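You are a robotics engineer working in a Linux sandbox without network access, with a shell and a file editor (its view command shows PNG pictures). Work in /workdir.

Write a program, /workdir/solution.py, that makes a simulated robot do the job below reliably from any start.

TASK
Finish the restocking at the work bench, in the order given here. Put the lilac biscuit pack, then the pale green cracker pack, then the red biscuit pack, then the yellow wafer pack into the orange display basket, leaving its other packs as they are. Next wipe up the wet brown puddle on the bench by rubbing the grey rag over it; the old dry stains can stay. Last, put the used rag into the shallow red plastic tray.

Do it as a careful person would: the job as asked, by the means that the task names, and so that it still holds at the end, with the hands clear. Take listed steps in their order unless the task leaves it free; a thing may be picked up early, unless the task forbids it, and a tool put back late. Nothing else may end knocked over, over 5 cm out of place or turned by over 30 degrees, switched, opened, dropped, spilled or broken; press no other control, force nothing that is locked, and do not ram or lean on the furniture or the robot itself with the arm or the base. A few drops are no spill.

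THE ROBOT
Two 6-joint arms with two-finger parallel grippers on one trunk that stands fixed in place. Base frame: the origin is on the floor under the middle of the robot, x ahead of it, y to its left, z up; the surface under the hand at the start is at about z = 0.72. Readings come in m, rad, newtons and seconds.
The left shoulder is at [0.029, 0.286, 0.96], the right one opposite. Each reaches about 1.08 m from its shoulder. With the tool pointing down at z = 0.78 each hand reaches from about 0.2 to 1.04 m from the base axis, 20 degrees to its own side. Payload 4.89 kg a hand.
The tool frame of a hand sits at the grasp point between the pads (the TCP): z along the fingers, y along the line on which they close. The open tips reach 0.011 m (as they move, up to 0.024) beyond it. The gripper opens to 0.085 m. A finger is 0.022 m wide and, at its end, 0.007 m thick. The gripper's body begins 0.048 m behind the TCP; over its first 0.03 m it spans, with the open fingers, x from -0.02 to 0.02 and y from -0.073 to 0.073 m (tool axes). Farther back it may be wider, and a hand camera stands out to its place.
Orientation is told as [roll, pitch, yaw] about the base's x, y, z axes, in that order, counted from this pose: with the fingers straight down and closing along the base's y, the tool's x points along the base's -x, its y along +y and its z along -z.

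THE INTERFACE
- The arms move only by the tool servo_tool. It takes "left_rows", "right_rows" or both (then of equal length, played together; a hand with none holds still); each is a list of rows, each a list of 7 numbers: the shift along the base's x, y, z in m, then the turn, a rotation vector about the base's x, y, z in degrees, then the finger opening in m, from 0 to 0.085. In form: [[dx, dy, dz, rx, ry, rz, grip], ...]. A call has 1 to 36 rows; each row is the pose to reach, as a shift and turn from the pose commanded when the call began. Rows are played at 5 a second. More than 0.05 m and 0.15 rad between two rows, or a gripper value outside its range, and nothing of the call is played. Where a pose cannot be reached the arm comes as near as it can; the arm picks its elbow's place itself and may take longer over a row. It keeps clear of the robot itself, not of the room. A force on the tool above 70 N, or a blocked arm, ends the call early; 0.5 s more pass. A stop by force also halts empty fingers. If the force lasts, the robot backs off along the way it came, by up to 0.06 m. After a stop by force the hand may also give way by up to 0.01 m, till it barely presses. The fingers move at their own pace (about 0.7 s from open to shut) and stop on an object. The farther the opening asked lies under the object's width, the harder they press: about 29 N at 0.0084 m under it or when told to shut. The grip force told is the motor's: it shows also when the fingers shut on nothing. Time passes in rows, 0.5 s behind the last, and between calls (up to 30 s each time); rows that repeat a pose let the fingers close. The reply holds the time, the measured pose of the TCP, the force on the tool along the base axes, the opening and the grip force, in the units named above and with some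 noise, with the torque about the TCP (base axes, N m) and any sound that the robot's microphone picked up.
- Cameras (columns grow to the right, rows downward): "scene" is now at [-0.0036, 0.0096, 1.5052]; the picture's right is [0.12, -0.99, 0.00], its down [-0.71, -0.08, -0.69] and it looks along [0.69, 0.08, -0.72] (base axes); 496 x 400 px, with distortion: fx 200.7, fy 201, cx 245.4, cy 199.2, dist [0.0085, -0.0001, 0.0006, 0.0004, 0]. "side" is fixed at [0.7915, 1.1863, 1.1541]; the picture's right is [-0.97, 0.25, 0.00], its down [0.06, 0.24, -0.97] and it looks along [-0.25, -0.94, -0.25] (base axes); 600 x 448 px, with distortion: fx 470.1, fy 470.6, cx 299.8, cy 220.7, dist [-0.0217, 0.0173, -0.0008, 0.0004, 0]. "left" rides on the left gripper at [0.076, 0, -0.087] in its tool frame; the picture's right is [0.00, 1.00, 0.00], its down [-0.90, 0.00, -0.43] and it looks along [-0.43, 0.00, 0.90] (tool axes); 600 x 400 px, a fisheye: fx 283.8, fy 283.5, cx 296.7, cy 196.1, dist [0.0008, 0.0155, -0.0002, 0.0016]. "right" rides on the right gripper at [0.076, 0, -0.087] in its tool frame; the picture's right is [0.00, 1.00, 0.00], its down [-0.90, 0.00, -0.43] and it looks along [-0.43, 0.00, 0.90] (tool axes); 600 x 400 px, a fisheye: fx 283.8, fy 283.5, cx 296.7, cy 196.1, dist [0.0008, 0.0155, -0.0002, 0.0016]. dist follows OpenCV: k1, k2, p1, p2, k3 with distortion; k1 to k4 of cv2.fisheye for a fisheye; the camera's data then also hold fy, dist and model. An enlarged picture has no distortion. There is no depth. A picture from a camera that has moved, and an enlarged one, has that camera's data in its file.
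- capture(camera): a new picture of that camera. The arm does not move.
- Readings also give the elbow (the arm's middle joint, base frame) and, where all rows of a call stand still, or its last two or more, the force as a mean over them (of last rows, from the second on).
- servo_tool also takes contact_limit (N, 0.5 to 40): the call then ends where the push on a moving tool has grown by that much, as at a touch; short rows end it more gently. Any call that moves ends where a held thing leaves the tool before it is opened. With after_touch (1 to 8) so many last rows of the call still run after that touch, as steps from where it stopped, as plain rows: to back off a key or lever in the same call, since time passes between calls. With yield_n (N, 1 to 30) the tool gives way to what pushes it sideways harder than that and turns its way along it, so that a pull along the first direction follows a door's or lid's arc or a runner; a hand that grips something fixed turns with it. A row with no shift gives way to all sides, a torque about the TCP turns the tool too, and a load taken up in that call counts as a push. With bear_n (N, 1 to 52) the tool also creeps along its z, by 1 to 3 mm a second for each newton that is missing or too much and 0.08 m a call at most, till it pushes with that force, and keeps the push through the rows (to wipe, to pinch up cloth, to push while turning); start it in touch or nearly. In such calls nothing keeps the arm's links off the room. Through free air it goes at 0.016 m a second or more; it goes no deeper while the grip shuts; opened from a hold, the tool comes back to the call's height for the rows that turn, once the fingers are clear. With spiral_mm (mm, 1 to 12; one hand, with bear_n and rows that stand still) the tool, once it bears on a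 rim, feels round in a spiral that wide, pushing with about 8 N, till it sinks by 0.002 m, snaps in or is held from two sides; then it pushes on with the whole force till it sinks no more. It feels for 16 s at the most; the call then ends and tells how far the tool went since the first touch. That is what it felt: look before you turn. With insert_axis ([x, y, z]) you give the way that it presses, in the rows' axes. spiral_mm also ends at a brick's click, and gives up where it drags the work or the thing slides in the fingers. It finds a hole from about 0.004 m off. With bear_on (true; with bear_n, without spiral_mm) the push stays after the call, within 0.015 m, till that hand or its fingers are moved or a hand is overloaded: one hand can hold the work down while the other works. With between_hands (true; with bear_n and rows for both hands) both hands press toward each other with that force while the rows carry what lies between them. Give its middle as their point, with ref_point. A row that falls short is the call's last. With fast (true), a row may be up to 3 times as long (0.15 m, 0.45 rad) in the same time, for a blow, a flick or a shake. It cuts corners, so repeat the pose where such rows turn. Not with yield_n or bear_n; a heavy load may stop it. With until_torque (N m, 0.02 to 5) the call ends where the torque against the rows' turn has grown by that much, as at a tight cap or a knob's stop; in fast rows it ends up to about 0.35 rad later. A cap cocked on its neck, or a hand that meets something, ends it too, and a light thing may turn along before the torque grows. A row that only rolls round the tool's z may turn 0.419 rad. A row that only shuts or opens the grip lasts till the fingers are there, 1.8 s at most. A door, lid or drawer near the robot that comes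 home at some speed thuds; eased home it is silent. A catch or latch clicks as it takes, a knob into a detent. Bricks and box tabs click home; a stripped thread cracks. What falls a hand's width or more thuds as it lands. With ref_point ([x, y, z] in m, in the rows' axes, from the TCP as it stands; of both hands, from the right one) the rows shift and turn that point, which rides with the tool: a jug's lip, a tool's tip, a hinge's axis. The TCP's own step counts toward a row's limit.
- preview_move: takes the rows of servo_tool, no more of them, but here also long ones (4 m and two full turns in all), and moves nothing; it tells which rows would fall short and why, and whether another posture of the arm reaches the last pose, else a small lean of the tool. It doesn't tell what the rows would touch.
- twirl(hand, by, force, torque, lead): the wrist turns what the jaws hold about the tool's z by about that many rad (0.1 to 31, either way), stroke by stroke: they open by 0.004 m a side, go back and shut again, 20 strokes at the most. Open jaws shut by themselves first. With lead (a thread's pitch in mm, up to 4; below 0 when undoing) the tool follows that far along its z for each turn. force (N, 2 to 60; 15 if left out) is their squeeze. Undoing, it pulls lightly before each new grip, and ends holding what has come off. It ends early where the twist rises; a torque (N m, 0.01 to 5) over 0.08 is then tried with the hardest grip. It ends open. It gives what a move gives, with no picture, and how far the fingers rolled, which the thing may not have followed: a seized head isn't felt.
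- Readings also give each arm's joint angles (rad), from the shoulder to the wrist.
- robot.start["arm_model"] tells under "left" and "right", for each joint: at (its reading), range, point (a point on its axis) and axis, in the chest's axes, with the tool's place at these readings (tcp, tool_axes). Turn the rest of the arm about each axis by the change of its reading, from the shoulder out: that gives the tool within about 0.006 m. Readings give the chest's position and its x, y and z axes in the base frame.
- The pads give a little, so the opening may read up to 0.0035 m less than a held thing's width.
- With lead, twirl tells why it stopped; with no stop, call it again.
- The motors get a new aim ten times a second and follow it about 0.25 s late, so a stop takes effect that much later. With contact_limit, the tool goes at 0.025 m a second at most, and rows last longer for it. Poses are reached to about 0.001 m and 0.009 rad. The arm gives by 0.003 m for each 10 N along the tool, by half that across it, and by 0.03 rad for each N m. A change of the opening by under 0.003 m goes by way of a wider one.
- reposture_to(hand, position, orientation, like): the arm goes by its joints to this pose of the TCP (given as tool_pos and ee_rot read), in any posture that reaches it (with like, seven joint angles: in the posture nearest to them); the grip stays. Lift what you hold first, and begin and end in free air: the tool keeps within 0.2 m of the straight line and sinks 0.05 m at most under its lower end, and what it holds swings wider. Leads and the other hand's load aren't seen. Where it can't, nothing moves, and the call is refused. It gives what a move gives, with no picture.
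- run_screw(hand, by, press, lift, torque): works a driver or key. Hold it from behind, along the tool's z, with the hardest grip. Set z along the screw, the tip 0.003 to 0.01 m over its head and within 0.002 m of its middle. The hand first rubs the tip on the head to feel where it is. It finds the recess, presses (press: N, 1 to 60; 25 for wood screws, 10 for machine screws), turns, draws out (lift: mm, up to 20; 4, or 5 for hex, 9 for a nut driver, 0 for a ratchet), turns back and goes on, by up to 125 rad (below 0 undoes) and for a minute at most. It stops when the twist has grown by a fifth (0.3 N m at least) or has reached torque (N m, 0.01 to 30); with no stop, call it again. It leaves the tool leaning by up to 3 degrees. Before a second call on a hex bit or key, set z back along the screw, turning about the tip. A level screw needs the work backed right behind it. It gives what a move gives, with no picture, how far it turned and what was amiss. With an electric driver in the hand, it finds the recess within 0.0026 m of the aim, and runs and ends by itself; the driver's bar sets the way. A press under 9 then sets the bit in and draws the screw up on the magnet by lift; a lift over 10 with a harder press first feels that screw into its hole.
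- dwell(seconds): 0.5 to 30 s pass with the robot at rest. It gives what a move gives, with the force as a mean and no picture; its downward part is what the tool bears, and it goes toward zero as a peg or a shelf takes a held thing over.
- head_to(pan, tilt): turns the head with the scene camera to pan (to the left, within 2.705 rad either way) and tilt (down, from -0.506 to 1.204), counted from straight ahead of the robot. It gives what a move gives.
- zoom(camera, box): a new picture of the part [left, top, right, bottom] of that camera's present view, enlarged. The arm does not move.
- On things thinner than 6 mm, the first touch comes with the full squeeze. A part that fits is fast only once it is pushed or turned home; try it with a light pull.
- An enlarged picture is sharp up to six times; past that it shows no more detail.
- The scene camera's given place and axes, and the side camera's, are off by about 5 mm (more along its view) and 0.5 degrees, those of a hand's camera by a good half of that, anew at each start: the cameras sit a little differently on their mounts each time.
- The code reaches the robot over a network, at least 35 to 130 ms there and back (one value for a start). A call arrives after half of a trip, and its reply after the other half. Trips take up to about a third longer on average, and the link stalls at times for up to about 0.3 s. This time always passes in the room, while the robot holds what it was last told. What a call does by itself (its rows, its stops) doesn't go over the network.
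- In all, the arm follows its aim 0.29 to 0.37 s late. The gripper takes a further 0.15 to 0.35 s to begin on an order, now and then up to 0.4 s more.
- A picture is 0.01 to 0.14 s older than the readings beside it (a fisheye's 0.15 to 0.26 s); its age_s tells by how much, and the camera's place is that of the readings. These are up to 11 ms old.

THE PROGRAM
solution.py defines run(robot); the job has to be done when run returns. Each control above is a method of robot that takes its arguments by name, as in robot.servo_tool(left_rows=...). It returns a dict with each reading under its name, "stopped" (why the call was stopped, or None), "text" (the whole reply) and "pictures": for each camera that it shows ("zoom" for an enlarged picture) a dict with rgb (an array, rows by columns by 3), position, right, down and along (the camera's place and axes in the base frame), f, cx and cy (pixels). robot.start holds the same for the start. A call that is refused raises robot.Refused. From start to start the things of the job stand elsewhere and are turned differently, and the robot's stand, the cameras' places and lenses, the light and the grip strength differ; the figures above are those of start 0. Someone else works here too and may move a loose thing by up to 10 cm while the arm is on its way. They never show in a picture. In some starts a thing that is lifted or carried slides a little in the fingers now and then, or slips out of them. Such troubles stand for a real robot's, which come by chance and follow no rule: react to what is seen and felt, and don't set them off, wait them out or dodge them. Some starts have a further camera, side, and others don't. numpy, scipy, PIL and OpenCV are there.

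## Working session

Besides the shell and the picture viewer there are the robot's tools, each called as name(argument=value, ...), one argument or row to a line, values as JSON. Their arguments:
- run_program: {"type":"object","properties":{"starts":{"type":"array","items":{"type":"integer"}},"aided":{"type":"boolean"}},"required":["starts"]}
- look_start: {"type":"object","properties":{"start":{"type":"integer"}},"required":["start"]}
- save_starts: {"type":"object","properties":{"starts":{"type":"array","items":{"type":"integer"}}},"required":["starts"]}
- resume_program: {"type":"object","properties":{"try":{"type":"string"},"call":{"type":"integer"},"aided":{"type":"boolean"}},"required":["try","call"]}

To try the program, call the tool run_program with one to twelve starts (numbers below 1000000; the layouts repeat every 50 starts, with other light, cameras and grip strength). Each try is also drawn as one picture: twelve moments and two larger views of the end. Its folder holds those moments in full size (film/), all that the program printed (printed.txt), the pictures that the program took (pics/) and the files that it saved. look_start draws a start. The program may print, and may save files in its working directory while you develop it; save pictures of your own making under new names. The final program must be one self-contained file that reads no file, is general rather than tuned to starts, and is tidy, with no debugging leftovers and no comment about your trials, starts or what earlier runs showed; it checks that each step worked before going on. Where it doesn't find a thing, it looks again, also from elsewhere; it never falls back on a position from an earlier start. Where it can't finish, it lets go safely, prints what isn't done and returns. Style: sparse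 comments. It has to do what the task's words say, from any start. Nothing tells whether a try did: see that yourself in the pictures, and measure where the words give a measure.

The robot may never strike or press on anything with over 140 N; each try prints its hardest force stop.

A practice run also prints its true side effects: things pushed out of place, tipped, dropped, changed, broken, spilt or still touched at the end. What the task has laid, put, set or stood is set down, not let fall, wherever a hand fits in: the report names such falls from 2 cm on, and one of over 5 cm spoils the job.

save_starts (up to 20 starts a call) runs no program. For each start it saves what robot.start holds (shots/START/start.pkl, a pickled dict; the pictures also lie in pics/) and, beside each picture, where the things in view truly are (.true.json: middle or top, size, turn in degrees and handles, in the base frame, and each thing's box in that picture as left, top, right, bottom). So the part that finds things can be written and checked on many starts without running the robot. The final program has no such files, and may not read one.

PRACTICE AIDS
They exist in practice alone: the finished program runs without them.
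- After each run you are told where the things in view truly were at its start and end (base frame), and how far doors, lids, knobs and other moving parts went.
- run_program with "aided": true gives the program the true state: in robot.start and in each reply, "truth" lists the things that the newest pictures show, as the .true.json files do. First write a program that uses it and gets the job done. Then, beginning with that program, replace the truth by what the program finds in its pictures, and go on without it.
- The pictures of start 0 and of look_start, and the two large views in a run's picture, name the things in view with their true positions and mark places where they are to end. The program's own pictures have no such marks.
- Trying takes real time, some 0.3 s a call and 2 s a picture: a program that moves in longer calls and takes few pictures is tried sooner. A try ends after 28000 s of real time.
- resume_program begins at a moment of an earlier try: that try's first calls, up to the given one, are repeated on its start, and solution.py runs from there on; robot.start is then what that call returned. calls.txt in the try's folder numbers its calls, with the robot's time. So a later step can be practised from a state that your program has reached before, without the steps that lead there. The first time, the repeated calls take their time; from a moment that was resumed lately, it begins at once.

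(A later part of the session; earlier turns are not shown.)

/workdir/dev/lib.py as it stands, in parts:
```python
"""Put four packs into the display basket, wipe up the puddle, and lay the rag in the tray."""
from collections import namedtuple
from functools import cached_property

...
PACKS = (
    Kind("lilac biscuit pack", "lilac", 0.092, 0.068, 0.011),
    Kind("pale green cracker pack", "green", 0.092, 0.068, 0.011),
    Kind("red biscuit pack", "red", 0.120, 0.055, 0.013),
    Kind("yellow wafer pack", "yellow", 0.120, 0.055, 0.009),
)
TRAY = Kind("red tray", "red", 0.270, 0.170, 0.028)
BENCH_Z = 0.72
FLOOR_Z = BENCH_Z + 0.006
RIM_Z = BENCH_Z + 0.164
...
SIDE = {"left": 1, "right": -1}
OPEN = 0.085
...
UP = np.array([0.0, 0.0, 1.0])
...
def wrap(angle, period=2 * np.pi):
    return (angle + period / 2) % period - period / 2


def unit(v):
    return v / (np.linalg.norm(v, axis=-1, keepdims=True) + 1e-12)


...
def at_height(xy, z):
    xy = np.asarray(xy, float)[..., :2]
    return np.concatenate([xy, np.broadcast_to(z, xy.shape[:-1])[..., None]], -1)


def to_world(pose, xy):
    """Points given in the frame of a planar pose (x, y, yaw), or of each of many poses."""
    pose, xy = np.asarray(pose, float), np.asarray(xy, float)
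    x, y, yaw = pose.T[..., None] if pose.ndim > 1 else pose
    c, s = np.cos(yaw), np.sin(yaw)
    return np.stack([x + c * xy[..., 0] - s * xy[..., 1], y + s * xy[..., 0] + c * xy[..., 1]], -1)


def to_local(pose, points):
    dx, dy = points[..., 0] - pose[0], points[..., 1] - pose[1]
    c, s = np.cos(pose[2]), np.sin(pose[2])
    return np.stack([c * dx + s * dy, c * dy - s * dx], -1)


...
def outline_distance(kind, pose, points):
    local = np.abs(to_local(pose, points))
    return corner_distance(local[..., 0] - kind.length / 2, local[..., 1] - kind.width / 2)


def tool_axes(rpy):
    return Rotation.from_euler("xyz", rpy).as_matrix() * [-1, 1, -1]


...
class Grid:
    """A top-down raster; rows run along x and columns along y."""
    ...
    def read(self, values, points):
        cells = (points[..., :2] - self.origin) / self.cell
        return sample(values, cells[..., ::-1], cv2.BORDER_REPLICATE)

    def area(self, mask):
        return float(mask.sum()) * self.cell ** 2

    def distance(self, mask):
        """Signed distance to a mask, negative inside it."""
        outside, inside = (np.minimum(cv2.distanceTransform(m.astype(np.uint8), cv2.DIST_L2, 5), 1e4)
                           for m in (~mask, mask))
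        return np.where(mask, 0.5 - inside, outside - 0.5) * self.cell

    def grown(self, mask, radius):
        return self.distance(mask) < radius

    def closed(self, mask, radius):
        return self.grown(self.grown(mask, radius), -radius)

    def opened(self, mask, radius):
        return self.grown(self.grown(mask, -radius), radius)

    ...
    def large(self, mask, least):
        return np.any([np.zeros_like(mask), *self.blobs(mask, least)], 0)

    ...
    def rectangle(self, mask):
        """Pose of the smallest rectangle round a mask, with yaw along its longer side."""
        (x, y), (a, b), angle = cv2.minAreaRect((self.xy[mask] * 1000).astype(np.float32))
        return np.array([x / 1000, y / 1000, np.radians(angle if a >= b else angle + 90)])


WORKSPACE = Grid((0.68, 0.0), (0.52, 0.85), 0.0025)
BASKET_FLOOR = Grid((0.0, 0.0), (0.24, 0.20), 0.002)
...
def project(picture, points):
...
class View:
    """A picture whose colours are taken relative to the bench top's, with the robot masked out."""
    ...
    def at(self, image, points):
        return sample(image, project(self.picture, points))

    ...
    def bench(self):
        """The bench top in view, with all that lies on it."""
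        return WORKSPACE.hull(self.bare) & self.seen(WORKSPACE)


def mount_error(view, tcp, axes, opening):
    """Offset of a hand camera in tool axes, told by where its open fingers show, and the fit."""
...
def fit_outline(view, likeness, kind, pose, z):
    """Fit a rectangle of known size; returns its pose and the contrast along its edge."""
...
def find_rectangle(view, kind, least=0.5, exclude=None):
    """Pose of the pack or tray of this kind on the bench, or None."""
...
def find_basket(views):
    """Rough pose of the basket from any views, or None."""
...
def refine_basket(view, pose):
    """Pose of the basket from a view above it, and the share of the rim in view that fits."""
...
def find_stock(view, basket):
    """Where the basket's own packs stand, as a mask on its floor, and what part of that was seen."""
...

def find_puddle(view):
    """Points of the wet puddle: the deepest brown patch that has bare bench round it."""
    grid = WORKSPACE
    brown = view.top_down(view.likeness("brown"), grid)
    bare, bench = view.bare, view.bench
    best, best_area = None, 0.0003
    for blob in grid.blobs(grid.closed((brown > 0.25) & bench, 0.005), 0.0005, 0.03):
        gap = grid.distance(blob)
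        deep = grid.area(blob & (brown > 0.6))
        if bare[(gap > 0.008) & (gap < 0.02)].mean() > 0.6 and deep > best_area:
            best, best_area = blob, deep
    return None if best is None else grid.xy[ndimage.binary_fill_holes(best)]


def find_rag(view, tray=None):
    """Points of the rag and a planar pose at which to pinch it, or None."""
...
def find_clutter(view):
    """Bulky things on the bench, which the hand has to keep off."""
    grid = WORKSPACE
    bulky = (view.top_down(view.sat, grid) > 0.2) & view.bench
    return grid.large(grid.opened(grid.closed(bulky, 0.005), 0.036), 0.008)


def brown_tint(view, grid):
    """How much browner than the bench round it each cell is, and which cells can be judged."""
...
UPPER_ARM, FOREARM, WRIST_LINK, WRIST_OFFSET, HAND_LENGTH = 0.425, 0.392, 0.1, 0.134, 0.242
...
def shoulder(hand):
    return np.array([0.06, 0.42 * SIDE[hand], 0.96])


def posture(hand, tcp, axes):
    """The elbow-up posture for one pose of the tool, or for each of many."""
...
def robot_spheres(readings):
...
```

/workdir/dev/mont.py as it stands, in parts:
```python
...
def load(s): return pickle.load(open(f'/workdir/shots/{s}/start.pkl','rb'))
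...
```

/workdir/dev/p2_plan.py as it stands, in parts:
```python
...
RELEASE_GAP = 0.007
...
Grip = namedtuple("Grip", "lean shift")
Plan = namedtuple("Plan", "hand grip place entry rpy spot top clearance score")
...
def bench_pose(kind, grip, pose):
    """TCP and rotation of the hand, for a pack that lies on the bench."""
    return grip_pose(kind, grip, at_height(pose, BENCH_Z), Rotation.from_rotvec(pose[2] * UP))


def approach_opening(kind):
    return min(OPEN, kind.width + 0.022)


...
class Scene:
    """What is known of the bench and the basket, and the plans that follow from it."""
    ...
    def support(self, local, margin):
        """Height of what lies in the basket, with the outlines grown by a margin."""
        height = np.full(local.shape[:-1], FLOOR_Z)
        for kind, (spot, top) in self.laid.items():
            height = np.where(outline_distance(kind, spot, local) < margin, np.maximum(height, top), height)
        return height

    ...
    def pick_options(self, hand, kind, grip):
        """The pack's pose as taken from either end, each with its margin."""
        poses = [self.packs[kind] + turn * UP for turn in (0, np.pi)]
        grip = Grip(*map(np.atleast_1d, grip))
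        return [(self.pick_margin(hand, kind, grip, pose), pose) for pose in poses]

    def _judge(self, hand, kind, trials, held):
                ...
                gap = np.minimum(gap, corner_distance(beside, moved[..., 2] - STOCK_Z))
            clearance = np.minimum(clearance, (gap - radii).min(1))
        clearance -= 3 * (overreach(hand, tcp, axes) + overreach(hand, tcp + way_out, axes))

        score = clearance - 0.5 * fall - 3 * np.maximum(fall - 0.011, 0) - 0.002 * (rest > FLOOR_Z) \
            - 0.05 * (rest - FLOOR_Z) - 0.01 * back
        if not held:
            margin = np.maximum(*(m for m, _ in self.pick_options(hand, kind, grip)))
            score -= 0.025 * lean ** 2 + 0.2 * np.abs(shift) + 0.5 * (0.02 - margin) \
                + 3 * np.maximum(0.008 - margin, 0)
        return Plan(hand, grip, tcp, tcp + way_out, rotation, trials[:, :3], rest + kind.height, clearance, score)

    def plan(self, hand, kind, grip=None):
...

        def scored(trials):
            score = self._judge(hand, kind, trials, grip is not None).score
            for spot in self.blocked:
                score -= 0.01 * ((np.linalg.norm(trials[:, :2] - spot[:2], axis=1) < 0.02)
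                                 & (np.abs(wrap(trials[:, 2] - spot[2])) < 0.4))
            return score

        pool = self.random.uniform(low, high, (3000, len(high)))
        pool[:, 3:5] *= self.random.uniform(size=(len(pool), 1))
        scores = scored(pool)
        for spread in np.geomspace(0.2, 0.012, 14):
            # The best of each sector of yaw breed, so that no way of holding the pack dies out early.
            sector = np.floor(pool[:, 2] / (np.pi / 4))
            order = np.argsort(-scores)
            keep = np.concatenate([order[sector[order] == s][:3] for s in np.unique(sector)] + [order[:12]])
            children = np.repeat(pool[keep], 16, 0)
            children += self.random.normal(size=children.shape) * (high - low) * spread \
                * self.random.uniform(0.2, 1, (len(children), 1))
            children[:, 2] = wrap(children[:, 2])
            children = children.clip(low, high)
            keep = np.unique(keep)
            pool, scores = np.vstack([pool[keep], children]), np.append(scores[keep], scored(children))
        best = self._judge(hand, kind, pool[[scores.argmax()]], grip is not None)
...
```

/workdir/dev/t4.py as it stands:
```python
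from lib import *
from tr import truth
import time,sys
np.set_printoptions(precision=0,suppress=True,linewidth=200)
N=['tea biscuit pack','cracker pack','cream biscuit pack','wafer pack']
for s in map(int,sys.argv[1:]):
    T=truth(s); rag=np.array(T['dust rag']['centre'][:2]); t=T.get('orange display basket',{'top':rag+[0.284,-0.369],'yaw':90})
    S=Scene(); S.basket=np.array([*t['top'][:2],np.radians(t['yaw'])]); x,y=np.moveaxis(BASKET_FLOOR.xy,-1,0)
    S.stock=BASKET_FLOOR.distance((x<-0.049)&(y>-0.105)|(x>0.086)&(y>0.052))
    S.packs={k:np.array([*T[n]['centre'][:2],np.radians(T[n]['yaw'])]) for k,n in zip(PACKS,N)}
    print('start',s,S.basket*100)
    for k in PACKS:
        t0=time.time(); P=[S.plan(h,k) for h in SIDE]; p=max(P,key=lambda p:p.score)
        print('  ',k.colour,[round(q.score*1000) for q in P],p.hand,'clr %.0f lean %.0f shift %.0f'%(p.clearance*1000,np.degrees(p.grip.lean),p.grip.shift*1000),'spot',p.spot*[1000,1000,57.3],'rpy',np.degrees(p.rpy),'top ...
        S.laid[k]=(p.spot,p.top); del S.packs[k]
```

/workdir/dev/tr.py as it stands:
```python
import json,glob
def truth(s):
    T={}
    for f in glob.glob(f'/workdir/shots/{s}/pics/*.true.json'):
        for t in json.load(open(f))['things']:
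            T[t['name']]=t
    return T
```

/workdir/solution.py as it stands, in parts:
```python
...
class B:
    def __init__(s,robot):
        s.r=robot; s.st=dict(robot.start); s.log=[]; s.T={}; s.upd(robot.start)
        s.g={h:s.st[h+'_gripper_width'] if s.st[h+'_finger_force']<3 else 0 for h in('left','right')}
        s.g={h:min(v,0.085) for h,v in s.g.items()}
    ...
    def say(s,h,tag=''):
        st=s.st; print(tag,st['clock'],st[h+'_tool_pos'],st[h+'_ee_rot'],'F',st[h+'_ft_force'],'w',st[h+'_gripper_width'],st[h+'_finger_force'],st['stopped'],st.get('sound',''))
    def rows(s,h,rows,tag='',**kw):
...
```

```bash
cd /workdir/dev; python3 - <<'E'
s=open('p2_plan.py').read()
s=s.replace('''        score = clearance - 0.5 * fall - 3 * np.maximum(fall - 0.011, 0) - 0.002 * (rest > FLOOR_Z) \\
            - 0.05 * (rest - FLOOR_Z) - 0.01 * back
''','''        # Far spots are filled first, and the bare floor goes before a pile.
        score = np.minimum(clearance, 0.0105 + 0.3 * clearance) - 0.6 * fall - 3 * np.maximum(fall - 0.01, 0) \\
            - 0.3 * (rest - FLOOR_Z) - 0.01 * back + 0.05 * (bottom[:, 0] - self.basket[0])
''').replace("0.025 * lean ** 2","0.02 * lean ** 2").replace("(3000, len(high))","(5000, len(high))")
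s=s.replace('''            # The best of each sector of yaw breed, so that no way of holding the pack dies out early.
            sector = np.floor(pool[:, 2] / (np.pi / 4))''','''            # The best of each group breed, so that no way of laying the pack dies out early.
            sector = np.floor(pool[:, 2] / (np.pi / 4)) + self.support(pool[:, :2], 0.01)''').replace("[:3] for s in","[:2] for s in").replace("sector","group")
open('p2_plan.py','w').write(s)
E
cat p1_vision.py p2_plan.py > lib.py; python3 t4.py 0 21 7 1 29 | cut -c1-130
cat > p3_job.py <<'E'


# ---------------------------------------------------------------- moving and looking

class Unfinished(Exception):
    """A step of the job could not be done."""


class Lost(Exception):
    """What the hand held is no longer in it."""


class Body:
    """Motion to absolute poses, and pictures as views."""

    def __init__(self, robot):
        self.robot = robot
        self.readings = dict(robot.start)
        self.grips = dict.fromkeys(SIDE, OPEN)
        self.least_width = dict.fromkeys(SIDE, 0.0)
        self.mounts = {hand: [] for hand in SIDE}

    def tcp(self, hand):
        return np.array(self.readings[hand + "_tool_pos"])

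    def rpy(self, hand):
        return np.array(self.readings[hand + "_ee_rot"])

    def width(self, hand):
        return self.readings[hand + "_gripper_width"]

    def play(self, hand, shifts, **options):
        """One servo call; tells whether it ran to its end."""
        rows = [[*map(float, shift), self.grips[hand]] for shift in shifts]
        self.readings.update(self.robot.servo_tool(**{hand + "_rows": rows}, **options))
        if self.width(hand) < self.least_width[hand] != 0:
            raise Lost
        return not self.readings["stopped"]

    def grip(self, hand, opening):
        self.grips[hand], self.least_width[hand] = float(opening), 0.0
        self.play(hand, np.zeros((2, 6)))
        return self.width(hand)

    def hold(self, hand, least_width):
        """From now on, fingers that close to less than this have lost their load."""
        self.least_width[hand] = least_width

    def shifts(self, hand, points, rpys):
        turns = Rotation.from_euler("xyz", rpys) * Rotation.from_euler("xyz", self.rpy(hand)).inv()
        return np.hstack([points - self.tcp(hand), turns.as_rotvec(degrees=True)])

    def reaches(self, hand, point, rpy):
        row = [*map(float, self.shifts(hand, point, rpy)), self.grips[hand]]
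        return "fall short" not in self.robot.preview_move(**{hand + "_rows": [row]})["text"]

    def move(self, hand, point, rpy=None, pace=0.04):
        """Ease the wrist along a line, turning the way that its last joint allows."""
        points = np.array([self.tcp(hand), point], float)
        rpys = np.array([self.rpy(hand), self.rpy(hand) if rpy is None else rpy], float)
        arm = posture(hand, points, tool_axes(rpys))
        rpys[:, 2] = arm.heading + arm.roll + wrap(rpys[:, 2] - arm.heading - arm.roll)

        def path(parts):
            turned = rpys[0] + parts[:, None] * (rpys[1] - rpys[0])
            wrists = arm.wrist[0] + parts[:, None] * (arm.wrist[1] - arm.wrist[0])
            return wrists + HAND_LENGTH * tool_axes(turned)[..., 2], turned

        speed = 20 * np.linalg.norm(np.diff(path(np.linspace(0, 1, 21))[0], axis=0), axis=1).max()
        steps = max(speed / pace, np.abs(rpys[1] - rpys[0]).sum() / 0.135, 1)
        legs = int(np.ceil(steps / 20))
        parts = np.cumsum(np.convolve(np.ones(int(np.ceil(steps / legs))), np.ones(4)))
        parts = np.append(parts, parts[-1]) / parts[-1]
        return all(self.play(hand, self.shifts(hand, *path((leg + parts) / legs))) for leg in range(legs))

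    def go(self, hand, point, rpy=None, pace=0.04):
        if not self.move(hand, point, rpy, pace):
            self.play(hand, np.zeros((4, 6)))
            if not self.move(hand, point, rpy, pace / 2):
                raise Unfinished(f"the {hand} arm was stopped: {self.readings['stopped']}")

    def rise(self, hand, z, pace=0.04):
        if self.tcp(hand)[2] < z - 0.005:
            self.go(hand, at_height(self.tcp(hand), z), pace=pace)

    def feel(self, hand, point, force):
        """Creep toward a point; tells whether something was touched on the way."""
        way = point - self.tcp(hand)
        steps = int(np.clip(np.linalg.norm(way) / 0.004, 2, 36))
        shifts = np.linspace(0, 1, steps + 1)[1:, None] * np.append(way, [0, 0, 0])
        return not self.play(hand, shifts, contact_limit=force)

    def view(self, camera, picture):
        view = View(dict(picture), robot_spheres(self.readings))
        if camera in SIDE:
            axes, mounts = tool_axes(self.rpy(camera)), self.mounts[camera]
            if self.width(camera) > OPEN - 0.002 and len(mounts) < 7:
                offset, fit = mount_error(view, self.tcp(camera), axes, self.width(camera))
                if fit > 0.55:
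                    mounts.append(offset)
            if mounts:
                view.picture["position"] = picture["position"] + axes @ np.median(mounts, 0)
        return view

    def look(self, camera):
        return self.view(camera, self.robot.capture(camera=camera)["pictures"][camera])

    def look_from_head(self, point, radius):
        """An enlarged picture of the surroundings of a point."""
        x, y, z = point - np.asarray(self.robot.start["pictures"]["scene"]["position"])
        tilt = min(np.arctan2(-z, np.hypot(x, y)), 1.15)
        reply = self.robot.head_to(pan=float(np.arctan2(y, x)), tilt=float(tilt))
        self.readings.update(reply)
        picture = self.robot.capture(camera="scene")["pictures"]["scene"]
        size = np.array(picture["rgb"].shape[1::-1])
        half = size * np.clip(picture["f"] * radius / np.linalg.norm([x, y, z]) / size[1], 0.09, 0.45)
        middle = project(picture, point).clip(half, size - half)
        box = [int(v) for v in (*(middle - half), *(middle + half))]
        return self.view("scene", self.robot.zoom(camera="scene", box=box)["pictures"]["zoom"])


def other(hand):
    return "right" if hand == "left" else "left"


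def nearer_hand(point):
    return "left" if point[1] > 0 else "right"


def within_reach(hand, point, rpy):
    """The point, shifted to or from the shoulder until the hand can be there."""
    point, axes = np.array(point, float), tool_axes(rpy)
    for _ in range(100):
        stretch = posture(hand, point, axes).stretch
        if 0.2 < stretch < 0.8:
            break
        point[:2] += np.sign(0.5 - stretch) * 0.005 * unit((point - shoulder(hand))[:2])
    return point


def easy_yaw(hand, point, yaw):
    """Of two opposite yaws, the one nearer the middle of the wrist's range."""
    heading = posture(hand, at_height(point, BENCH_Z), tool_axes([0, 0, 0])).heading
    return heading + wrap(yaw - heading, np.pi)


# ---------------------------------------------------------------- the job

TRAVEL_Z = RIM_Z + 0.08
SURVEY_Z = BENCH_Z + 0.35
SURVEY_SPOTS = ((0.45, 0.25), (0.45, -0.3), (0.75, 0.35), (0.75, -0.35), (0.6, -0.01), (0.6, -0.6))
HOVER = 0.055
RUB_FORCE = 8


class Job:
    def __init__(self, robot):
        self.body, self.scene = Body(robot), Scene()
        self.tray = self.rag = self.puddle = None
        self.todo = [f"put the {kind.name} into the basket" for kind in PACKS]
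        self.todo += ["wipe up the puddle", "put the rag into the tray"]

    def run(self):
        self.survey()
        for kind in PACKS:
            self.restock(kind)
            self.todo.pop(0)
        for step in (self.wipe, self.stow_rag):
            step()
            self.todo.pop(0)

    def park(self, hand):
        body = self.body
        spot = np.array([0.47, 0.56 * SIDE[hand], SURVEY_Z])
        if np.linalg.norm(body.tcp(hand) - spot) > 0.03:
            body.rise(hand, TRAVEL_Z - 0.02)
            body.go(hand, spot, [0, 0, 0])

    def travel(self, hand, point, rpy):
        """Go to a pose by way of a height that clears everything on the bench."""
        body = self.body
        self.park(other(hand))
        far = np.linalg.norm((point - body.tcp(hand))[:2]) > 0.04
        if far or abs(wrap(rpy[2] - body.rpy(hand)[2])) > 0.3:
            body.rise(hand, TRAVEL_Z - 0.02)
            if point[2] < TRAVEL_Z - 0.03:
                body.go(hand, within_reach(hand, at_height(point, TRAVEL_Z), rpy), rpy)
        body.go(hand, point, rpy)

    def look_at(self, hand, point, z=SURVEY_Z):
        rpy = [0, 0.15, 0.5 * easy_yaw(hand, point, 0)]
        self.travel(hand, within_reach(hand, at_height(point, z), rpy), rpy)
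        return self.body.look(hand)

    def more_views(self, near=None):
        """Views from one place after another, for finding something; both hands must be empty."""
        if near is not None:
            yield self.look_at(nearer_hand(near), near, TRAVEL_Z + 0.04)
        for hand in SIDE:
            self.park(hand)
        yield self.body.look_from_head(np.array([0.58, 0.0, BENCH_Z]), 0.6)
        for spot in SURVEY_SPOTS:
            yield self.look_at(nearer_hand(spot), spot)

    def search(self, name, finder, near=None):
        for view in self.more_views(near):
            found = finder(view)
            if found is not None:
                return found
        raise Unfinished(f"the {name} was not found")

    def on_bench(self, view, kind, least=0.55):
        return find_rectangle(view, kind, least, self.scene.in_basket)

    # -- first look

    def survey(self):
        body, scene = self.body, self.scene
        pictures = body.robot.start["pictures"]
        views = [body.view(camera, pictures[camera]) for camera in (*SIDE, "scene") if camera in pictures]
        for hand in SIDE:
            self.park(hand)
        views[2:] = [body.look("right"), body.look_from_head(np.array([0.68, 0.0, BENCH_Z]), 0.55)]
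        scene.basket = find_basket(views)
        if scene.basket is None:
            scene.basket = self.search("basket", lambda view: find_basket([view, views[-1]]))
        self.map_basket()

        def first(finder):
            return next((found for found in map(finder, views) if found is not None), None)

        packs = {kind: first(lambda view: self.on_bench(view, kind, 0.75)) for kind in PACKS}
        scene.packs = {kind: pose for kind, pose in packs.items() if pose is not None}
        self.tray = first(lambda view: find_rectangle(view, TRAY, 0.7))
        self.puddle, self.rag = first(find_puddle), first(find_rag)
        bare = np.any([view.bare for view in views], 0)
        basket = (np.abs(to_local(scene.basket, WORKSPACE.xy)) < [0.25, 0.21]).all(-1)
        clutter = np.any([find_clutter(view) for view in views], 0) & ~bare & ~basket
        scene.clutter = WORKSPACE.distance(WORKSPACE.opened(clutter, 0.02))

    def map_basket(self):
        """Fit the basket from above and see where its own packs stand."""
        body, scene = self.body, self.scene
        stock, known = np.ones(BASKET_FLOOR.shape, bool), np.zeros(BASKET_FLOOR.shape, bool)
        middle = (np.abs(BASKET_FLOOR.xy) < [0.15, 0.11]).all(-1)
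        first = nearer_hand(scene.basket)
        for hand, turn in ((first, 2.8), (first, 1.6), (other(first), 2.8)):
            heading = posture(hand, at_height(scene.basket, RIM_Z), tool_axes([0, 0, 0])).heading
            rpy = [0, 0.2, heading - SIDE[hand] * turn]
            self.travel(hand, within_reach(hand, at_height(scene.basket, RIM_Z + 0.16), rpy), rpy)
            view = body.look(hand)
            if self.track_basket(view):
                found, seen = find_stock(view, scene.basket)
                stock, known = stock & found, known | seen
                if known[middle].mean() > 0.97:
                    break
        if known[middle].mean() < 0.7:
            raise Unfinished("the inside of the basket could not be seen")
        scene.stock = BASKET_FLOOR.distance(stock) - 0.003

    def track_basket(self, view):
        pose, fit = refine_basket(view, self.scene.basket)
        if fit < 0.7:
            rough = find_basket([view])
            starts = [self.scene.basket + np.pi * UP] + ([] if rough is None else [rough])
            better = max((refine_basket(view, start) for start in starts), key=lambda found: found[1])
            pose, fit = better if better[1] > fit + 0.1 else (pose, fit)
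        if fit > 0.55:
            self.scene.basket = pose
        return fit > 0.55

    # -- packs

    def restock(self, kind):
        body, scene = self.body, self.scene
        for _ in range(8):
            if kind not in scene.packs and not self.locate(kind):
                return
            plan = max((scene.plan(hand, kind) for hand in SIDE), key=lambda p: p.score)
            try:
                if plan.score < -0.012:
                    self.shift_pack(kind)
                    continue
                grip = self.pick(plan.hand, kind, plan.grip)
                if grip is not None and self.lay(kind, plan, grip):
                    return
            except Lost:
                for hand in SIDE:
                    if body.grips[hand] == 0:
                        body.grip(hand, kind.width)
                        self.leave(hand)
        raise Unfinished(f"the {kind.name} could not be brought into the basket")

    def leave(self, hand):
        """Withdraw upward, staying within reach."""
        body = self.body
        if body.tcp(hand)[2] < TRAVEL_Z - 0.03:
            body.go(hand, within_reach(hand, at_height(body.tcp(hand), TRAVEL_Z), body.rpy(hand)))

    def locate(self, kind):
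        """Find a pack anew; tells whether it is on the bench rather than in the basket."""
        scene = self.scene
        for count, view in enumerate(self.more_views()):
            pose = self.on_bench(view, kind, 0.55 if count == 0 else 0.4)
            if pose is not None:
                scene.packs[kind] = pose
                return True
            if count in (0, 2):
                hand = nearer_hand(scene.basket) if count == 0 else other(nearer_hand(scene.basket))
                rpy = [0, -0.2, -0.4 * SIDE[hand]]
                self.travel(hand, within_reach(hand, at_height(scene.basket, RIM_Z + 0.14), rpy), rpy)
                if self.note_laid(self.body.look(hand), kind):
                    return False
        if kind in scene.laid:
            return False
        raise Unfinished(f"the {kind.name} was not found")

    def note_laid(self, view, kind):
        """Tells whether a pack shows in the basket, and notes where."""
        scene = self.scene
        self.track_basket(view)
        top = scene.laid[kind][1] if kind in scene.laid else FLOOR_Z + 0.02
        spot = find_in_basket(view, kind, scene.basket, top)
        if spot is not None:
            scene.laid[kind] = spot, top
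        return spot is not None

    def pick(self, hand, kind, grip):
        """Take a pack from the bench; gives the grip as it came out, or None to plan again."""
        body, scene = self.body, self.scene
        for _ in range(3):
            options = sorted(scene.pick_options(hand, kind, grip), key=lambda o: (
                -round(float(o[0][0]), 3), abs(wrap(o[1][2] - body.rpy(hand)[2]))))
            usable = (pose for margin, pose in options if margin[0] > 0 and self.can_pick(hand, kind, grip, pose))
            aim = next(usable, None)
            if aim is None:
                return None
            pose = self.sight(hand, kind, aim)
            if pose is None:
                return None
            if np.linalg.norm((pose - aim)[:2]) < 0.02 and abs(pose[2] - aim[2]) < 0.15:
                break
        else:
            return None

        tcp, rotation = bench_pose(kind, grip, pose)
        body.grips[hand] = approach_opening(kind)
        body.go(hand, tcp + 0.02 * UP, rotation.as_euler("xyz"))
        touched = body.feel(hand, tcp, 4)
        seen = self.sight(hand, kind, pose)
        off = None if seen is None else to_local(seen, pose + body.tcp(hand) - tcp)
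        if off is None or touched and body.tcp(hand)[2] > tcp[2] + 0.002 or (np.abs(off) > 0.008).any():
            body.rise(hand, tcp[2] + HOVER)
            return None
        if abs(body.grip(hand, 0) - kind.width) > 0.006:
            body.grip(hand, OPEN)
            body.rise(hand, tcp[2] + HOVER)
            return None
        body.hold(hand, kind.width - 0.012)
        del scene.packs[kind]
        return Grip(grip.lean, grip.shift + off[0])

    def can_pick(self, hand, kind, grip, pose):
        """Hover over a pack, and tell whether the arm can go on down to it."""
        tcp, rotation = bench_pose(kind, grip, pose)
        self.body.grips[hand] = OPEN
        self.travel(hand, tcp + HOVER * UP, rotation.as_euler("xyz"))
        return self.body.reaches(hand, tcp, rotation.as_euler("xyz"))

    def sight(self, hand, kind, expected):
        """Update a pack's pose from the hand's camera, keeping to the expected end of it."""
        pose = self.on_bench(self.body.look(hand), kind, 0.45)
        if pose is None:
            del self.scene.packs[kind]
            return None
        pose[2] = expected[2] + wrap(pose[2] - expected[2], np.pi)
        self.scene.packs[kind] = pose
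        return pose

    def shift_pack(self, kind):
        raise Unfinished("shift")

    def lay(self, kind, plan, grip):
        """Carry a held pack to the basket and set it down; tells whether it was then seen there."""
        body, scene, hand = self.body, self.scene, plan.hand
        body.rise(hand, body.tcp(hand)[2] + 0.02, pace=0.01)
        planned_for = scene.basket
        for attempt in range(5):
            self.travel(hand, plan.entry, plan.rpy)
            view = body.look(hand)
            self.track_basket(view)
            grip = grip_in_hand(view, kind, grip, body.tcp(hand), body.rpy(hand))
            moved = np.linalg.norm((scene.basket - planned_for) * [1, 1, 0.1])
            if moved > 0.006 or abs(grip.shift - plan.grip.shift) > 0.006 or scene.blocked:
                plan, planned_for = scene.plan(hand, kind, grip), scene.basket
                if plan.clearance < 0:
                    break
                self.travel(hand, plan.entry, plan.rpy)
                if moved > 0.03:
                    continue
            if self.lower(hand, plan):
                body.grip(hand, kind.width + RELEASE_GAP)
                scene.laid[kind] = plan.spot, plan.top
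                scene.blocked.clear()
                body.go(hand, plan.entry, pace=0.025)
                return self.note_laid(body.look(hand), kind)
            scene.blocked.append(plan.spot)
            body.go(hand, plan.entry, pace=0.025)
        raise Unfinished(f"no room was found for the {kind.name}")

    def lower(self, hand, plan):
        """Go down into the basket until the pack rests; tells whether that is low enough."""
        body = self.body
        for _ in range(3):
            before = body.tcp(hand)[2]
            body.feel(hand, plan.place - 0.008 * UP, 2.5)
            height = body.tcp(hand)[2] - plan.place[2]
            if height < 0.008 or before - body.tcp(hand)[2] < 0.003:
                break
        return height < 0.016

    # -- rag

    def take_rag(self, hand):
        body = self.body
        for attempt in range(6):
            near = None if self.rag is None else self.rag[1]
            self.rag = self.search("rag", lambda view: find_rag(view, self.tray), near)
            pinch = self.rag[1]
            rpy = [0, 0, easy_yaw(hand, pinch, attempt * 0.8)]
            body.grips[hand] = OPEN
            self.travel(hand, at_height(pinch, BENCH_Z + 0.14), rpy)
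            again = find_rag(body.look(hand), self.tray)
            if again is None or np.linalg.norm((again[1] - pinch)[:2]) > 0.035:
                self.rag = again
                continue
            body.go(hand, at_height(pinch, BENCH_Z + 0.07))
            body.feel(hand, at_height(pinch, BENCH_Z + 0.025), 6)
            body.grips[hand] = 0.0
            body.play(hand, np.outer([0, 0, 0.3, 0.6, 1, 1, 1], [0, 0, 0.005, 0, 0, 0]))
            if body.width(hand) > 0.005:
                body.hold(hand, 0.0012)
                return
            body.grip(hand, OPEN)
        raise Unfinished("the rag could not be picked up")

    def with_rag(self, hand, action):
        """Do something with the rag in hand, picking it up again whenever it is lost."""
        for _ in range(5):
            try:
                if not self.body.least_width[hand]:
                    self.take_rag(hand)
                return action()
            except Lost:
                self.rag = None, self.body.tcp(hand)
                self.body.grip(hand, OPEN)
        raise Unfinished("the rag keeps slipping out of the hand")

    def wipe(self):
        body, hand = self.body, "left"
        near = None if self.puddle is None else self.puddle.mean(0)
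        wet = self.puddle = self.search("puddle", find_puddle, near)
        patch = Grid(wet.mean(0), np.ptp(wet, axis=0) / 2 + 0.09, 0.0015)
        puddle = np.zeros(patch.shape, bool)
        puddle[tuple(((wet - patch.origin) / patch.cell).round().astype(int).T)] = True
        from_puddle = patch.distance(puddle)
        middle = at_height(wet.mean(0), BENCH_Z)
        self.park(hand)
        tint, _ = brown_tint(body.look_from_head(middle, 0.17), patch)
        stains = patch.grown(patch.large((tint > 0.018) & (from_puddle > 0.025), 3e-5), 0.015)
        watched = (from_puddle < 0.06) & ~stains

        for _ in range(4):
            self.with_rag(hand, lambda: self.rub(hand, wet))
            tint, seen = brown_tint(body.look_from_head(middle, 0.17), patch)
            film = patch.large((tint > 0.022) & seen & watched, 3e-5) | puddle & ~seen
            if not film.any():
                return
            wet = patch.xy[film]
        if patch.area(film) > 0.05 * patch.area(from_puddle < 0.002):
            raise Unfinished("a wet film still shows where the puddle was")

    def rub(self, hand, wet):
        """Rub to and fro over wet points, keeping off the tray, then lift the rag out of the view."""
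        body = self.body
        self.leave(hand)
        middle = wet.mean(0)
        self.see_tray(at_height(middle, BENCH_Z))
        away = np.array([0.0, -SIDE[hand]])
        if self.tray is not None:
            away = tray_push(self.tray, middle[None])[1][0]
        frame = np.array([*middle, np.arctan2(away[1], away[0]) - np.pi / 2])
        local = to_local(frame, wet)
        low, high = local.min(0) - [0.025, 0.008], local.max(0) + [0.025, 0.008]
        lanes = np.linspace(high[1], low[1], int((high[1] - low[1]) / 0.018) + 2)
        lanes = np.append(lanes, (lanes[:0:-1] + lanes[-2::-1]) / 2)
        stroke = np.linspace(low[0], high[0], int((high[0] - low[0]) / 0.02) + 2)
        path = to_world(frame, [(x, y) for i, y in enumerate([*lanes, high[1]]) for x in stroke[::(-1) ** i]])
        if self.tray is not None:
            gap, outward = tray_push(self.tray, path)
            path += np.clip(0.04 - gap, 0, 0.04)[:, None] * outward

        self.travel(hand, at_height(path[0], TRAVEL_Z), [0, 0, easy_yaw(hand, middle, frame[2])])
        body.go(hand, at_height(path[0], BENCH_Z + 0.065), pace=0.025)
        body.feel(hand, at_height(path[0], BENCH_Z + 0.02), 5)
        for part in np.array_split(path, len(path) // 34 + 1):
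            shifts = np.pad(part - body.tcp(hand)[:2], ((1, 1), (0, 4)))
            shifts[-1] = shifts[-2]
            if not body.play(hand, shifts, bear_n=RUB_FORCE):
                break
        body.rise(hand, TRAVEL_Z, pace=0.03)
        body.go(hand, at_height(self.puddle.mean(0) + [0.08, 0.25 * SIDE[hand]], TRAVEL_Z))

    def see_tray(self, fallback):
        spot = fallback if self.tray is None else at_height(self.tray, BENCH_Z)
        pose = find_rectangle(self.body.look_from_head(spot, 0.3), TRAY, 0.55)
        if pose is not None:
            self.tray = pose

    def stow_rag(self):
        body, hand = self.body, "left"
        aim_off = np.zeros(2)
        for _ in range(4):
            self.with_rag(hand, lambda: self.lay_rag(hand, aim_off))
            view = body.look(hand)
            tray = find_rectangle(view, TRAY, 0.5)
            self.tray = self.tray if tray is None else tray
            self.rag = find_rag(view, self.tray) or self.search(
                "rag", lambda other_view: find_rag(other_view, self.tray), self.tray)
            inside = (outline_distance(TRAY, self.tray, self.rag[0]) < 0).mean()
            if inside > 0.93:
                return
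        if inside < 0.75:
            raise Unfinished("the rag hangs out of the tray")

    def lay_rag(self, hand, aim_off):
        body = self.body
        self.leave(hand)
        for _ in range(4):
            if self.tray is None:
                self.see_tray(at_height(body.tcp(hand), BENCH_Z))
            aim = self.tray
            if aim is not None:
                self.travel(hand, at_height(aim, TRAVEL_Z), [0, 0, easy_yaw(hand, aim, aim[2])])
            self.tray = find_rectangle(body.look(hand), TRAY, 0.45)
            if aim is not None and self.tray is not None and np.linalg.norm((self.tray - aim)[:2]) < 0.03:
                break
        else:
            raise Unfinished("the tray was not found")
        body.go(hand, at_height(self.tray, BENCH_Z + 0.19), [0, 0, easy_yaw(hand, self.tray, self.tray[2])])
        body.go(hand, at_height(self.tray, BENCH_Z + 0.075), pace=0.015)
        body.feel(hand, at_height(self.tray, BENCH_Z + 0.033), 3)
        body.grip(hand, min(OPEN, body.width(hand) + 0.04))
        body.rise(hand, BENCH_Z + 0.13, pace=0.015)
        body.grips[hand] = OPEN
        body.rise(hand, TRAVEL_Z + 0.03)

    def let_go(self):
        pass


def run(robot):
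    job = Job(robot)
    try:
        job.run()
    except (Unfinished, robot.Refused) as problem:
        print(f"Stopped: {problem}. Not done: {'; '.join(job.todo)}.")
        job.let_go()
E
python3 - <<'E'
s=open('p1_vision.py').read()
s=s.replace('''def find_puddle(view):''','''def find_in_basket(view, kind, basket, top):
    """Pose of a pack in the basket's frame, or None."""
    grid = BASKET_FLOOR
    points = at_height(to_world(basket, grid.xy), top)
    inside = (np.abs(grid.xy) < [0.21, 0.16]).all(-1) & (view.at(view.clear, points) > 0.99)
    red, green, blue = np.moveaxis(np.log(view.at(view.rgb, points) + 0.02), -1, 0)
    # The light in the basket is tinged orange, so the colours are judged more loosely.
    mask = {"lilac": (blue - green > 0.0) & (blue + red - 2 * green > 0.08) & (green > -0.9) & (red - green < 0.2),
            "green": (2 * green - red - blue > 0.14) & (green > red) & (green - blue < 0.5),
            "red": (red - green > 0.6) & (green - blue < 0.3 * (red - green)) & (red > -0.75),
            "yellow": (green - blue > 0.55) & (red - green < 0.14)}[kind.colour]
    mask = grid.opened(ndimage.binary_fill_holes(grid.closed(grid.opened(mask & inside, 0.003), 0.008)), 0.012)
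    blobs = grid.blobs(mask, 0.4 * kind.length * kind.width)
    return grid.rectangle(blobs[0]) if blobs else None


def find_puddle(view):''')
s=s.replace('''def tool_axes(rpy):''','''def tray_push(tray, points):
    """Distance of points from the tray, and the directions that lead away from it."""
    gap = outline_distance(TRAY, tray, points)
    slope = [outline_distance(TRAY, tray, points + step) - gap for step in 0.001 * np.eye(2)]
    return gap, unit(np.stack(slope, -1))


def tool_axes(rpy):''')
open('p1_vision.py','w').write(s)
s=open('p2_plan.py').read()
s=s.replace('''def approach_opening(kind):''','''def grip_in_hand(view, kind, grip, tcp, rpy):
    """The grip on a held pack as the hand's camera shows it, since the pack may have slid."""
    home, rotation = bench_pose(kind, grip, np.zeros(3))
    turn = rotation * Rotation.from_euler("xyz", rpy).inv()
    moved = copy.copy(view)
    moved.picture = dict(view.picture, position=home + turn.apply(view.picture["position"] - tcp),
                         **{axis: turn.apply(np.array(view.picture[axis])) for axis in ("right", "down", "along")})
    likeness = view.likeness(kind.colour)
    pose, fit = max((fit_outline(moved, likeness, kind, [x, 0, 0], BENCH_Z + 0.6 * kind.height)
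                     for x in (0, -0.025, 0.025)), key=lambda found: round(found[1], 1))
    return Grip(grip.lean, grip.shift - pose[0]) if fit > 0.55 else grip


def approach_opening(kind):''')
open('p2_plan.py','w').write(s)
s=open('p1_vision.py').read()
s=s.replace("from collections import namedtuple\n","import copy\nfrom collections import namedtuple\n")
open('p1_vision.py','w').write(s)
E
cat > p9_debug.py <<'E'


# ---- debug harness (practice only)
import pickle, time, traceback
_LOG=open('log.txt','w'); _V=[]; _J={}
def _fmt(x):
    if isinstance(x,Kind): return x.colour
    if isinstance(x,Plan): return 'Plan(%s lean%.0f sh%.0f spot%s rpy%s place%s clr%.0f sc%.0f)'%(x.hand,np.degrees(x.grip.lean),x.grip.shift*1000,_fmt(x.spot),_fmt(x.rpy),_fmt(x.place),x.clearance*1000,x.score*1000)
    if isinstance(x,View): return 'V%d'%getattr(x,'n',-1)
    if isinstance(x,np.ndarray): return '['+' '.join('%.3f'%v for v in x.ravel())+']' if x.size<8 else 'arr%s'%(x.shape,)
    if isinstance(x,(float,np.floating)): return '%.4f'%x
    if isinstance(x,(list,tuple)): return '('+','.join(_fmt(v) for v in x)+')'
    if isinstance(x,(str,bool,int,np.bool_)) or x is None: return str(x)
    return '.'
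def _say(*a):
    print('%6.1f'%_J['j'].body.readings['clock'] if _J else '',*a,file=_LOG,flush=True)
def _trace(owner,name):
    f=owner[name] if isinstance(owner,dict) else getattr(owner,name)
    def g(*a,**k):
        try: r=f(*a,**k)
        except Exception as e:
            _say(name,_fmt(a),'RAISED',repr(e)); raise
        _say(name,_fmt(a),'->',_fmt(r)); return r
    if isinstance(owner,dict): owner[name]=g
    else: setattr(owner,name,g)
for _n in 'find_rectangle find_basket refine_basket find_in_basket find_puddle find_rag grip_in_hand mount_error find_tray'.split():
    if _n in globals(): _trace(globals(),_n)
for _c,_ns in ((Scene,'plan'),(Job,'pick lay lower locate take_rag rub lay_rag shift_pack wipe stow_rag survey let_go nudge_pack'),(Body,'reaches grip')):
    for _n in _ns.split():
        if hasattr(_c,_n): _trace(_c,_n)
_play=Body.play
def _p(self,hand,shifts,**o):
    goal=self.tcp(hand)+shifts[-1][:3]
    try: return _play(self,hand,shifts,**o)
    finally:
        r=self.readings; ex=[l[:130] for l in r['text'].split('\n') if not l.startswith(('left','right','clock','chest','head'))]
        _say('  play',hand,len(shifts),o or '',_fmt(self.tcp(hand)),_fmt(self.rpy(hand)),'err%.0f'%(1000*np.linalg.norm(goal-self.tcp(hand))),'F',r[hand+'_ft_force'],'w',self.width(hand),r[hand+'_finger_force'],*ex)
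Body.play=_p
_view=Body.view
def _v(self,camera,picture):
    v=_view(self,camera,picture); v.n=len(_V)
    _V.append((dict(v.picture),{k:x for k,x in self.readings.items() if k.startswith(('left','right','clock','truth'))},camera)); return v
Body.view=_v
_init=Job.__init__
def _i(self,robot):
    _init(self,robot); _J['j']=self
Job.__init__=_i
_run=run
def run(robot):
    t=time.process_time()
    try: _run(robot)
    finally:
        j=_J['j']; _say('cpu',time.process_time()-t,'todo',j.todo)
        pickle.dump(_V,open('views.pkl','wb')); pickle.dump((j.scene.basket,j.scene.stock,j.scene.clutter<0),open('scene.pkl','wb'))
E
cat > build.sh <<'E'
cd /workdir/dev; cat p1_vision.py p2_plan.py p3_job.py > lib.py
if [ "$1" = final ]; then cp lib.py ../solution.py; else cat lib.py p9_debug.py $2 > ../solution.py; fi
python3 -c "import lib"
E
sh build.sh; python3 -c "
from lib import *
for h in SIDE:
  for y in (0.5,-2): 
    a=posture(h,np.array([0.6,0.1,0.9]),tool_axes([0,0,y])); print(h,y,a.heading+a.roll)
print(posture('left',np.array([0.5328, 0.1737, 1.1309]),tool_axes([0,0,0])).elbow)"
```

```text
start 0 [101.   2. 157.]
   lilac [8, -1] left clr 18 lean 23 shift 1 spot [28. 20. 42.] rpy [ -5.  20. 130.] top 0.737 z 0.752 1.7s
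   green [8, 1] left clr 17 lean -22 shift -1 spot [  34.   12. -129.] rpy [  1. -22. -40.] top 0.748 z 0.759 1.9s
   red [5, 4] left clr 22 lean -26 shift -8 spot [  31.  -11. -120.] rpy [  1. -25. -31.] top 0.761 z 0.773 2.2s
   yellow [2, -1] left clr 22 lean -28 shift -0 spot [  40.  -15. -116.] rpy [  0. -28. -26.] top 0.770 z 0.786 2.8s
start 21 [101.  -3. 157.]
   lilac [5, 7] right clr 17 lean 13 shift 0 spot [ 19.  44. 178.] rpy [ 14.  12. -89.] top 0.737 z 0.755 1.6s
   green [5, 5] right clr 16 lean 22 shift 0 spot [ 30.  27. 142.] rpy [   6.   23. -126.] top 0.748 z 0.762 1.9s
   red [1, 4] right clr 18 lean -25 shift -0 spot [ 33.  22. -47.] rpy [ -2. -25.  44.] top 0.761 z 0.773 2.2s
   yellow [-256, 1] right clr 22 lean 27 shift 0 spot [ 30.  11. 121.] rpy [  -0.   27. -149.] top 0.770 z 0.786 3.0s
start 7 [ 96.  -3. 157.]
   lilac [14, 12] left clr 21 lean 16 shift 1 spot [32.  5. 53.] rpy [ -0.  17. 143.] top 0.737 z 0.747 1.5s
   green [11, 10] left clr 22 lean -19 shift -1 spot [  37.   -7. -116.] rpy [  0. -19. -26.] top 0.748 z 0.758 1.8s
   red [10, 8] left clr 15 lean -19 shift -20 spot [118. -50. -91.] rpy [  4. -19.  -2.] top 0.739 z 0.752 2.2s
   yellow [9, 8] left clr 22 lean -21 shift -6 spot [113. -50. -66.] rpy [-10. -20.  28.] top 0.748 z 0.768 2.5s
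start 1 [ 91.  -3. 157.]
   lilac [11, 11] left clr 22 lean 16 shift 21 spot [ 78. -64.  90.] rpy [ -0.  16. 180.] top 0.737 z 0.747 1.6s
   green [15, 14] left clr 22 lean 12 shift 0 spot [ 96. -53.  63.] rpy [  0.  12. 153.] top 0.748 z 0.758 2.2s
   red [12, 11] left clr 22 lean -11 shift 0 spot [110. -53. -91.] rpy [ -0. -11.  -1.] top 0.761 z 0.772 2.1s
   yellow [9, 12] right clr 17 lean -7 shift -1 spot [  23.   24. -106.] rpy [ -5.  -7. -16.] top 0.735 z 0.751 2.4s
start 29 [  93.    1. -312.]
   lilac [16, 15] left clr 22 lean -3 shift 0 spot [ 22. -41. 179.] rpy [-0. -3.  0.] top 0.737 z 0.745 1.5s
   green [11, 12] right clr 22 lean -10 shift -0 spot [  22.  -25. -178.] rpy [  4. -10.   2.] top 0.748 z 0.757 1.8s
   red [10, 10] right clr 19 lean 3 shift 0 spot [114. -32.  94.] rpy [ -1.   3. -85.] top 0.739 z 0.749 2.1s
   yellow [-697, 8] right clr 22 lean -10 shift -0 spot [  31.  -22. -121.] rpy [  0. -10.  60.] top 0.757 z 0.771 2.4s
left 0.5 0.5
left -2 -2.0
right 0.5 0.5000000000000001
right -2 -1.9999999999999996
[0.08354269 0.4145825  1.38431285]
```

```bash
cd /workdir; ls; ls dev runs; wc -l dev/p*.py; cat dev/build.sh
```

```text
dev
pics
runs
shots
solution.py
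start0
dev:
build.sh
cam.py
explib.py
lib.py
mont.py
p1_vision.py
p2_plan.py
p3_job.py
p9_debug.py
show.py
t1.py
t2.py
t3.py
t4.py
tr.py

runs:
003_start0
004_start0
005_start0
006_start0
007_start1
007_start17
007_start2
007_start29
007_start34
007_start5
  546 dev/p1_vision.py
  177 dev/p2_plan.py
  568 dev/p3_job.py
   54 dev/p9_debug.py
 1345 total
cd /workdir/dev; cat p1_vision.py p2_plan.py p3_job.py > lib.py
if [ "$1" = final ]; then cp lib.py ../solution.py; else cat lib.py p9_debug.py $2 > ../solution.py; fi
python3 -c "import lib"
```

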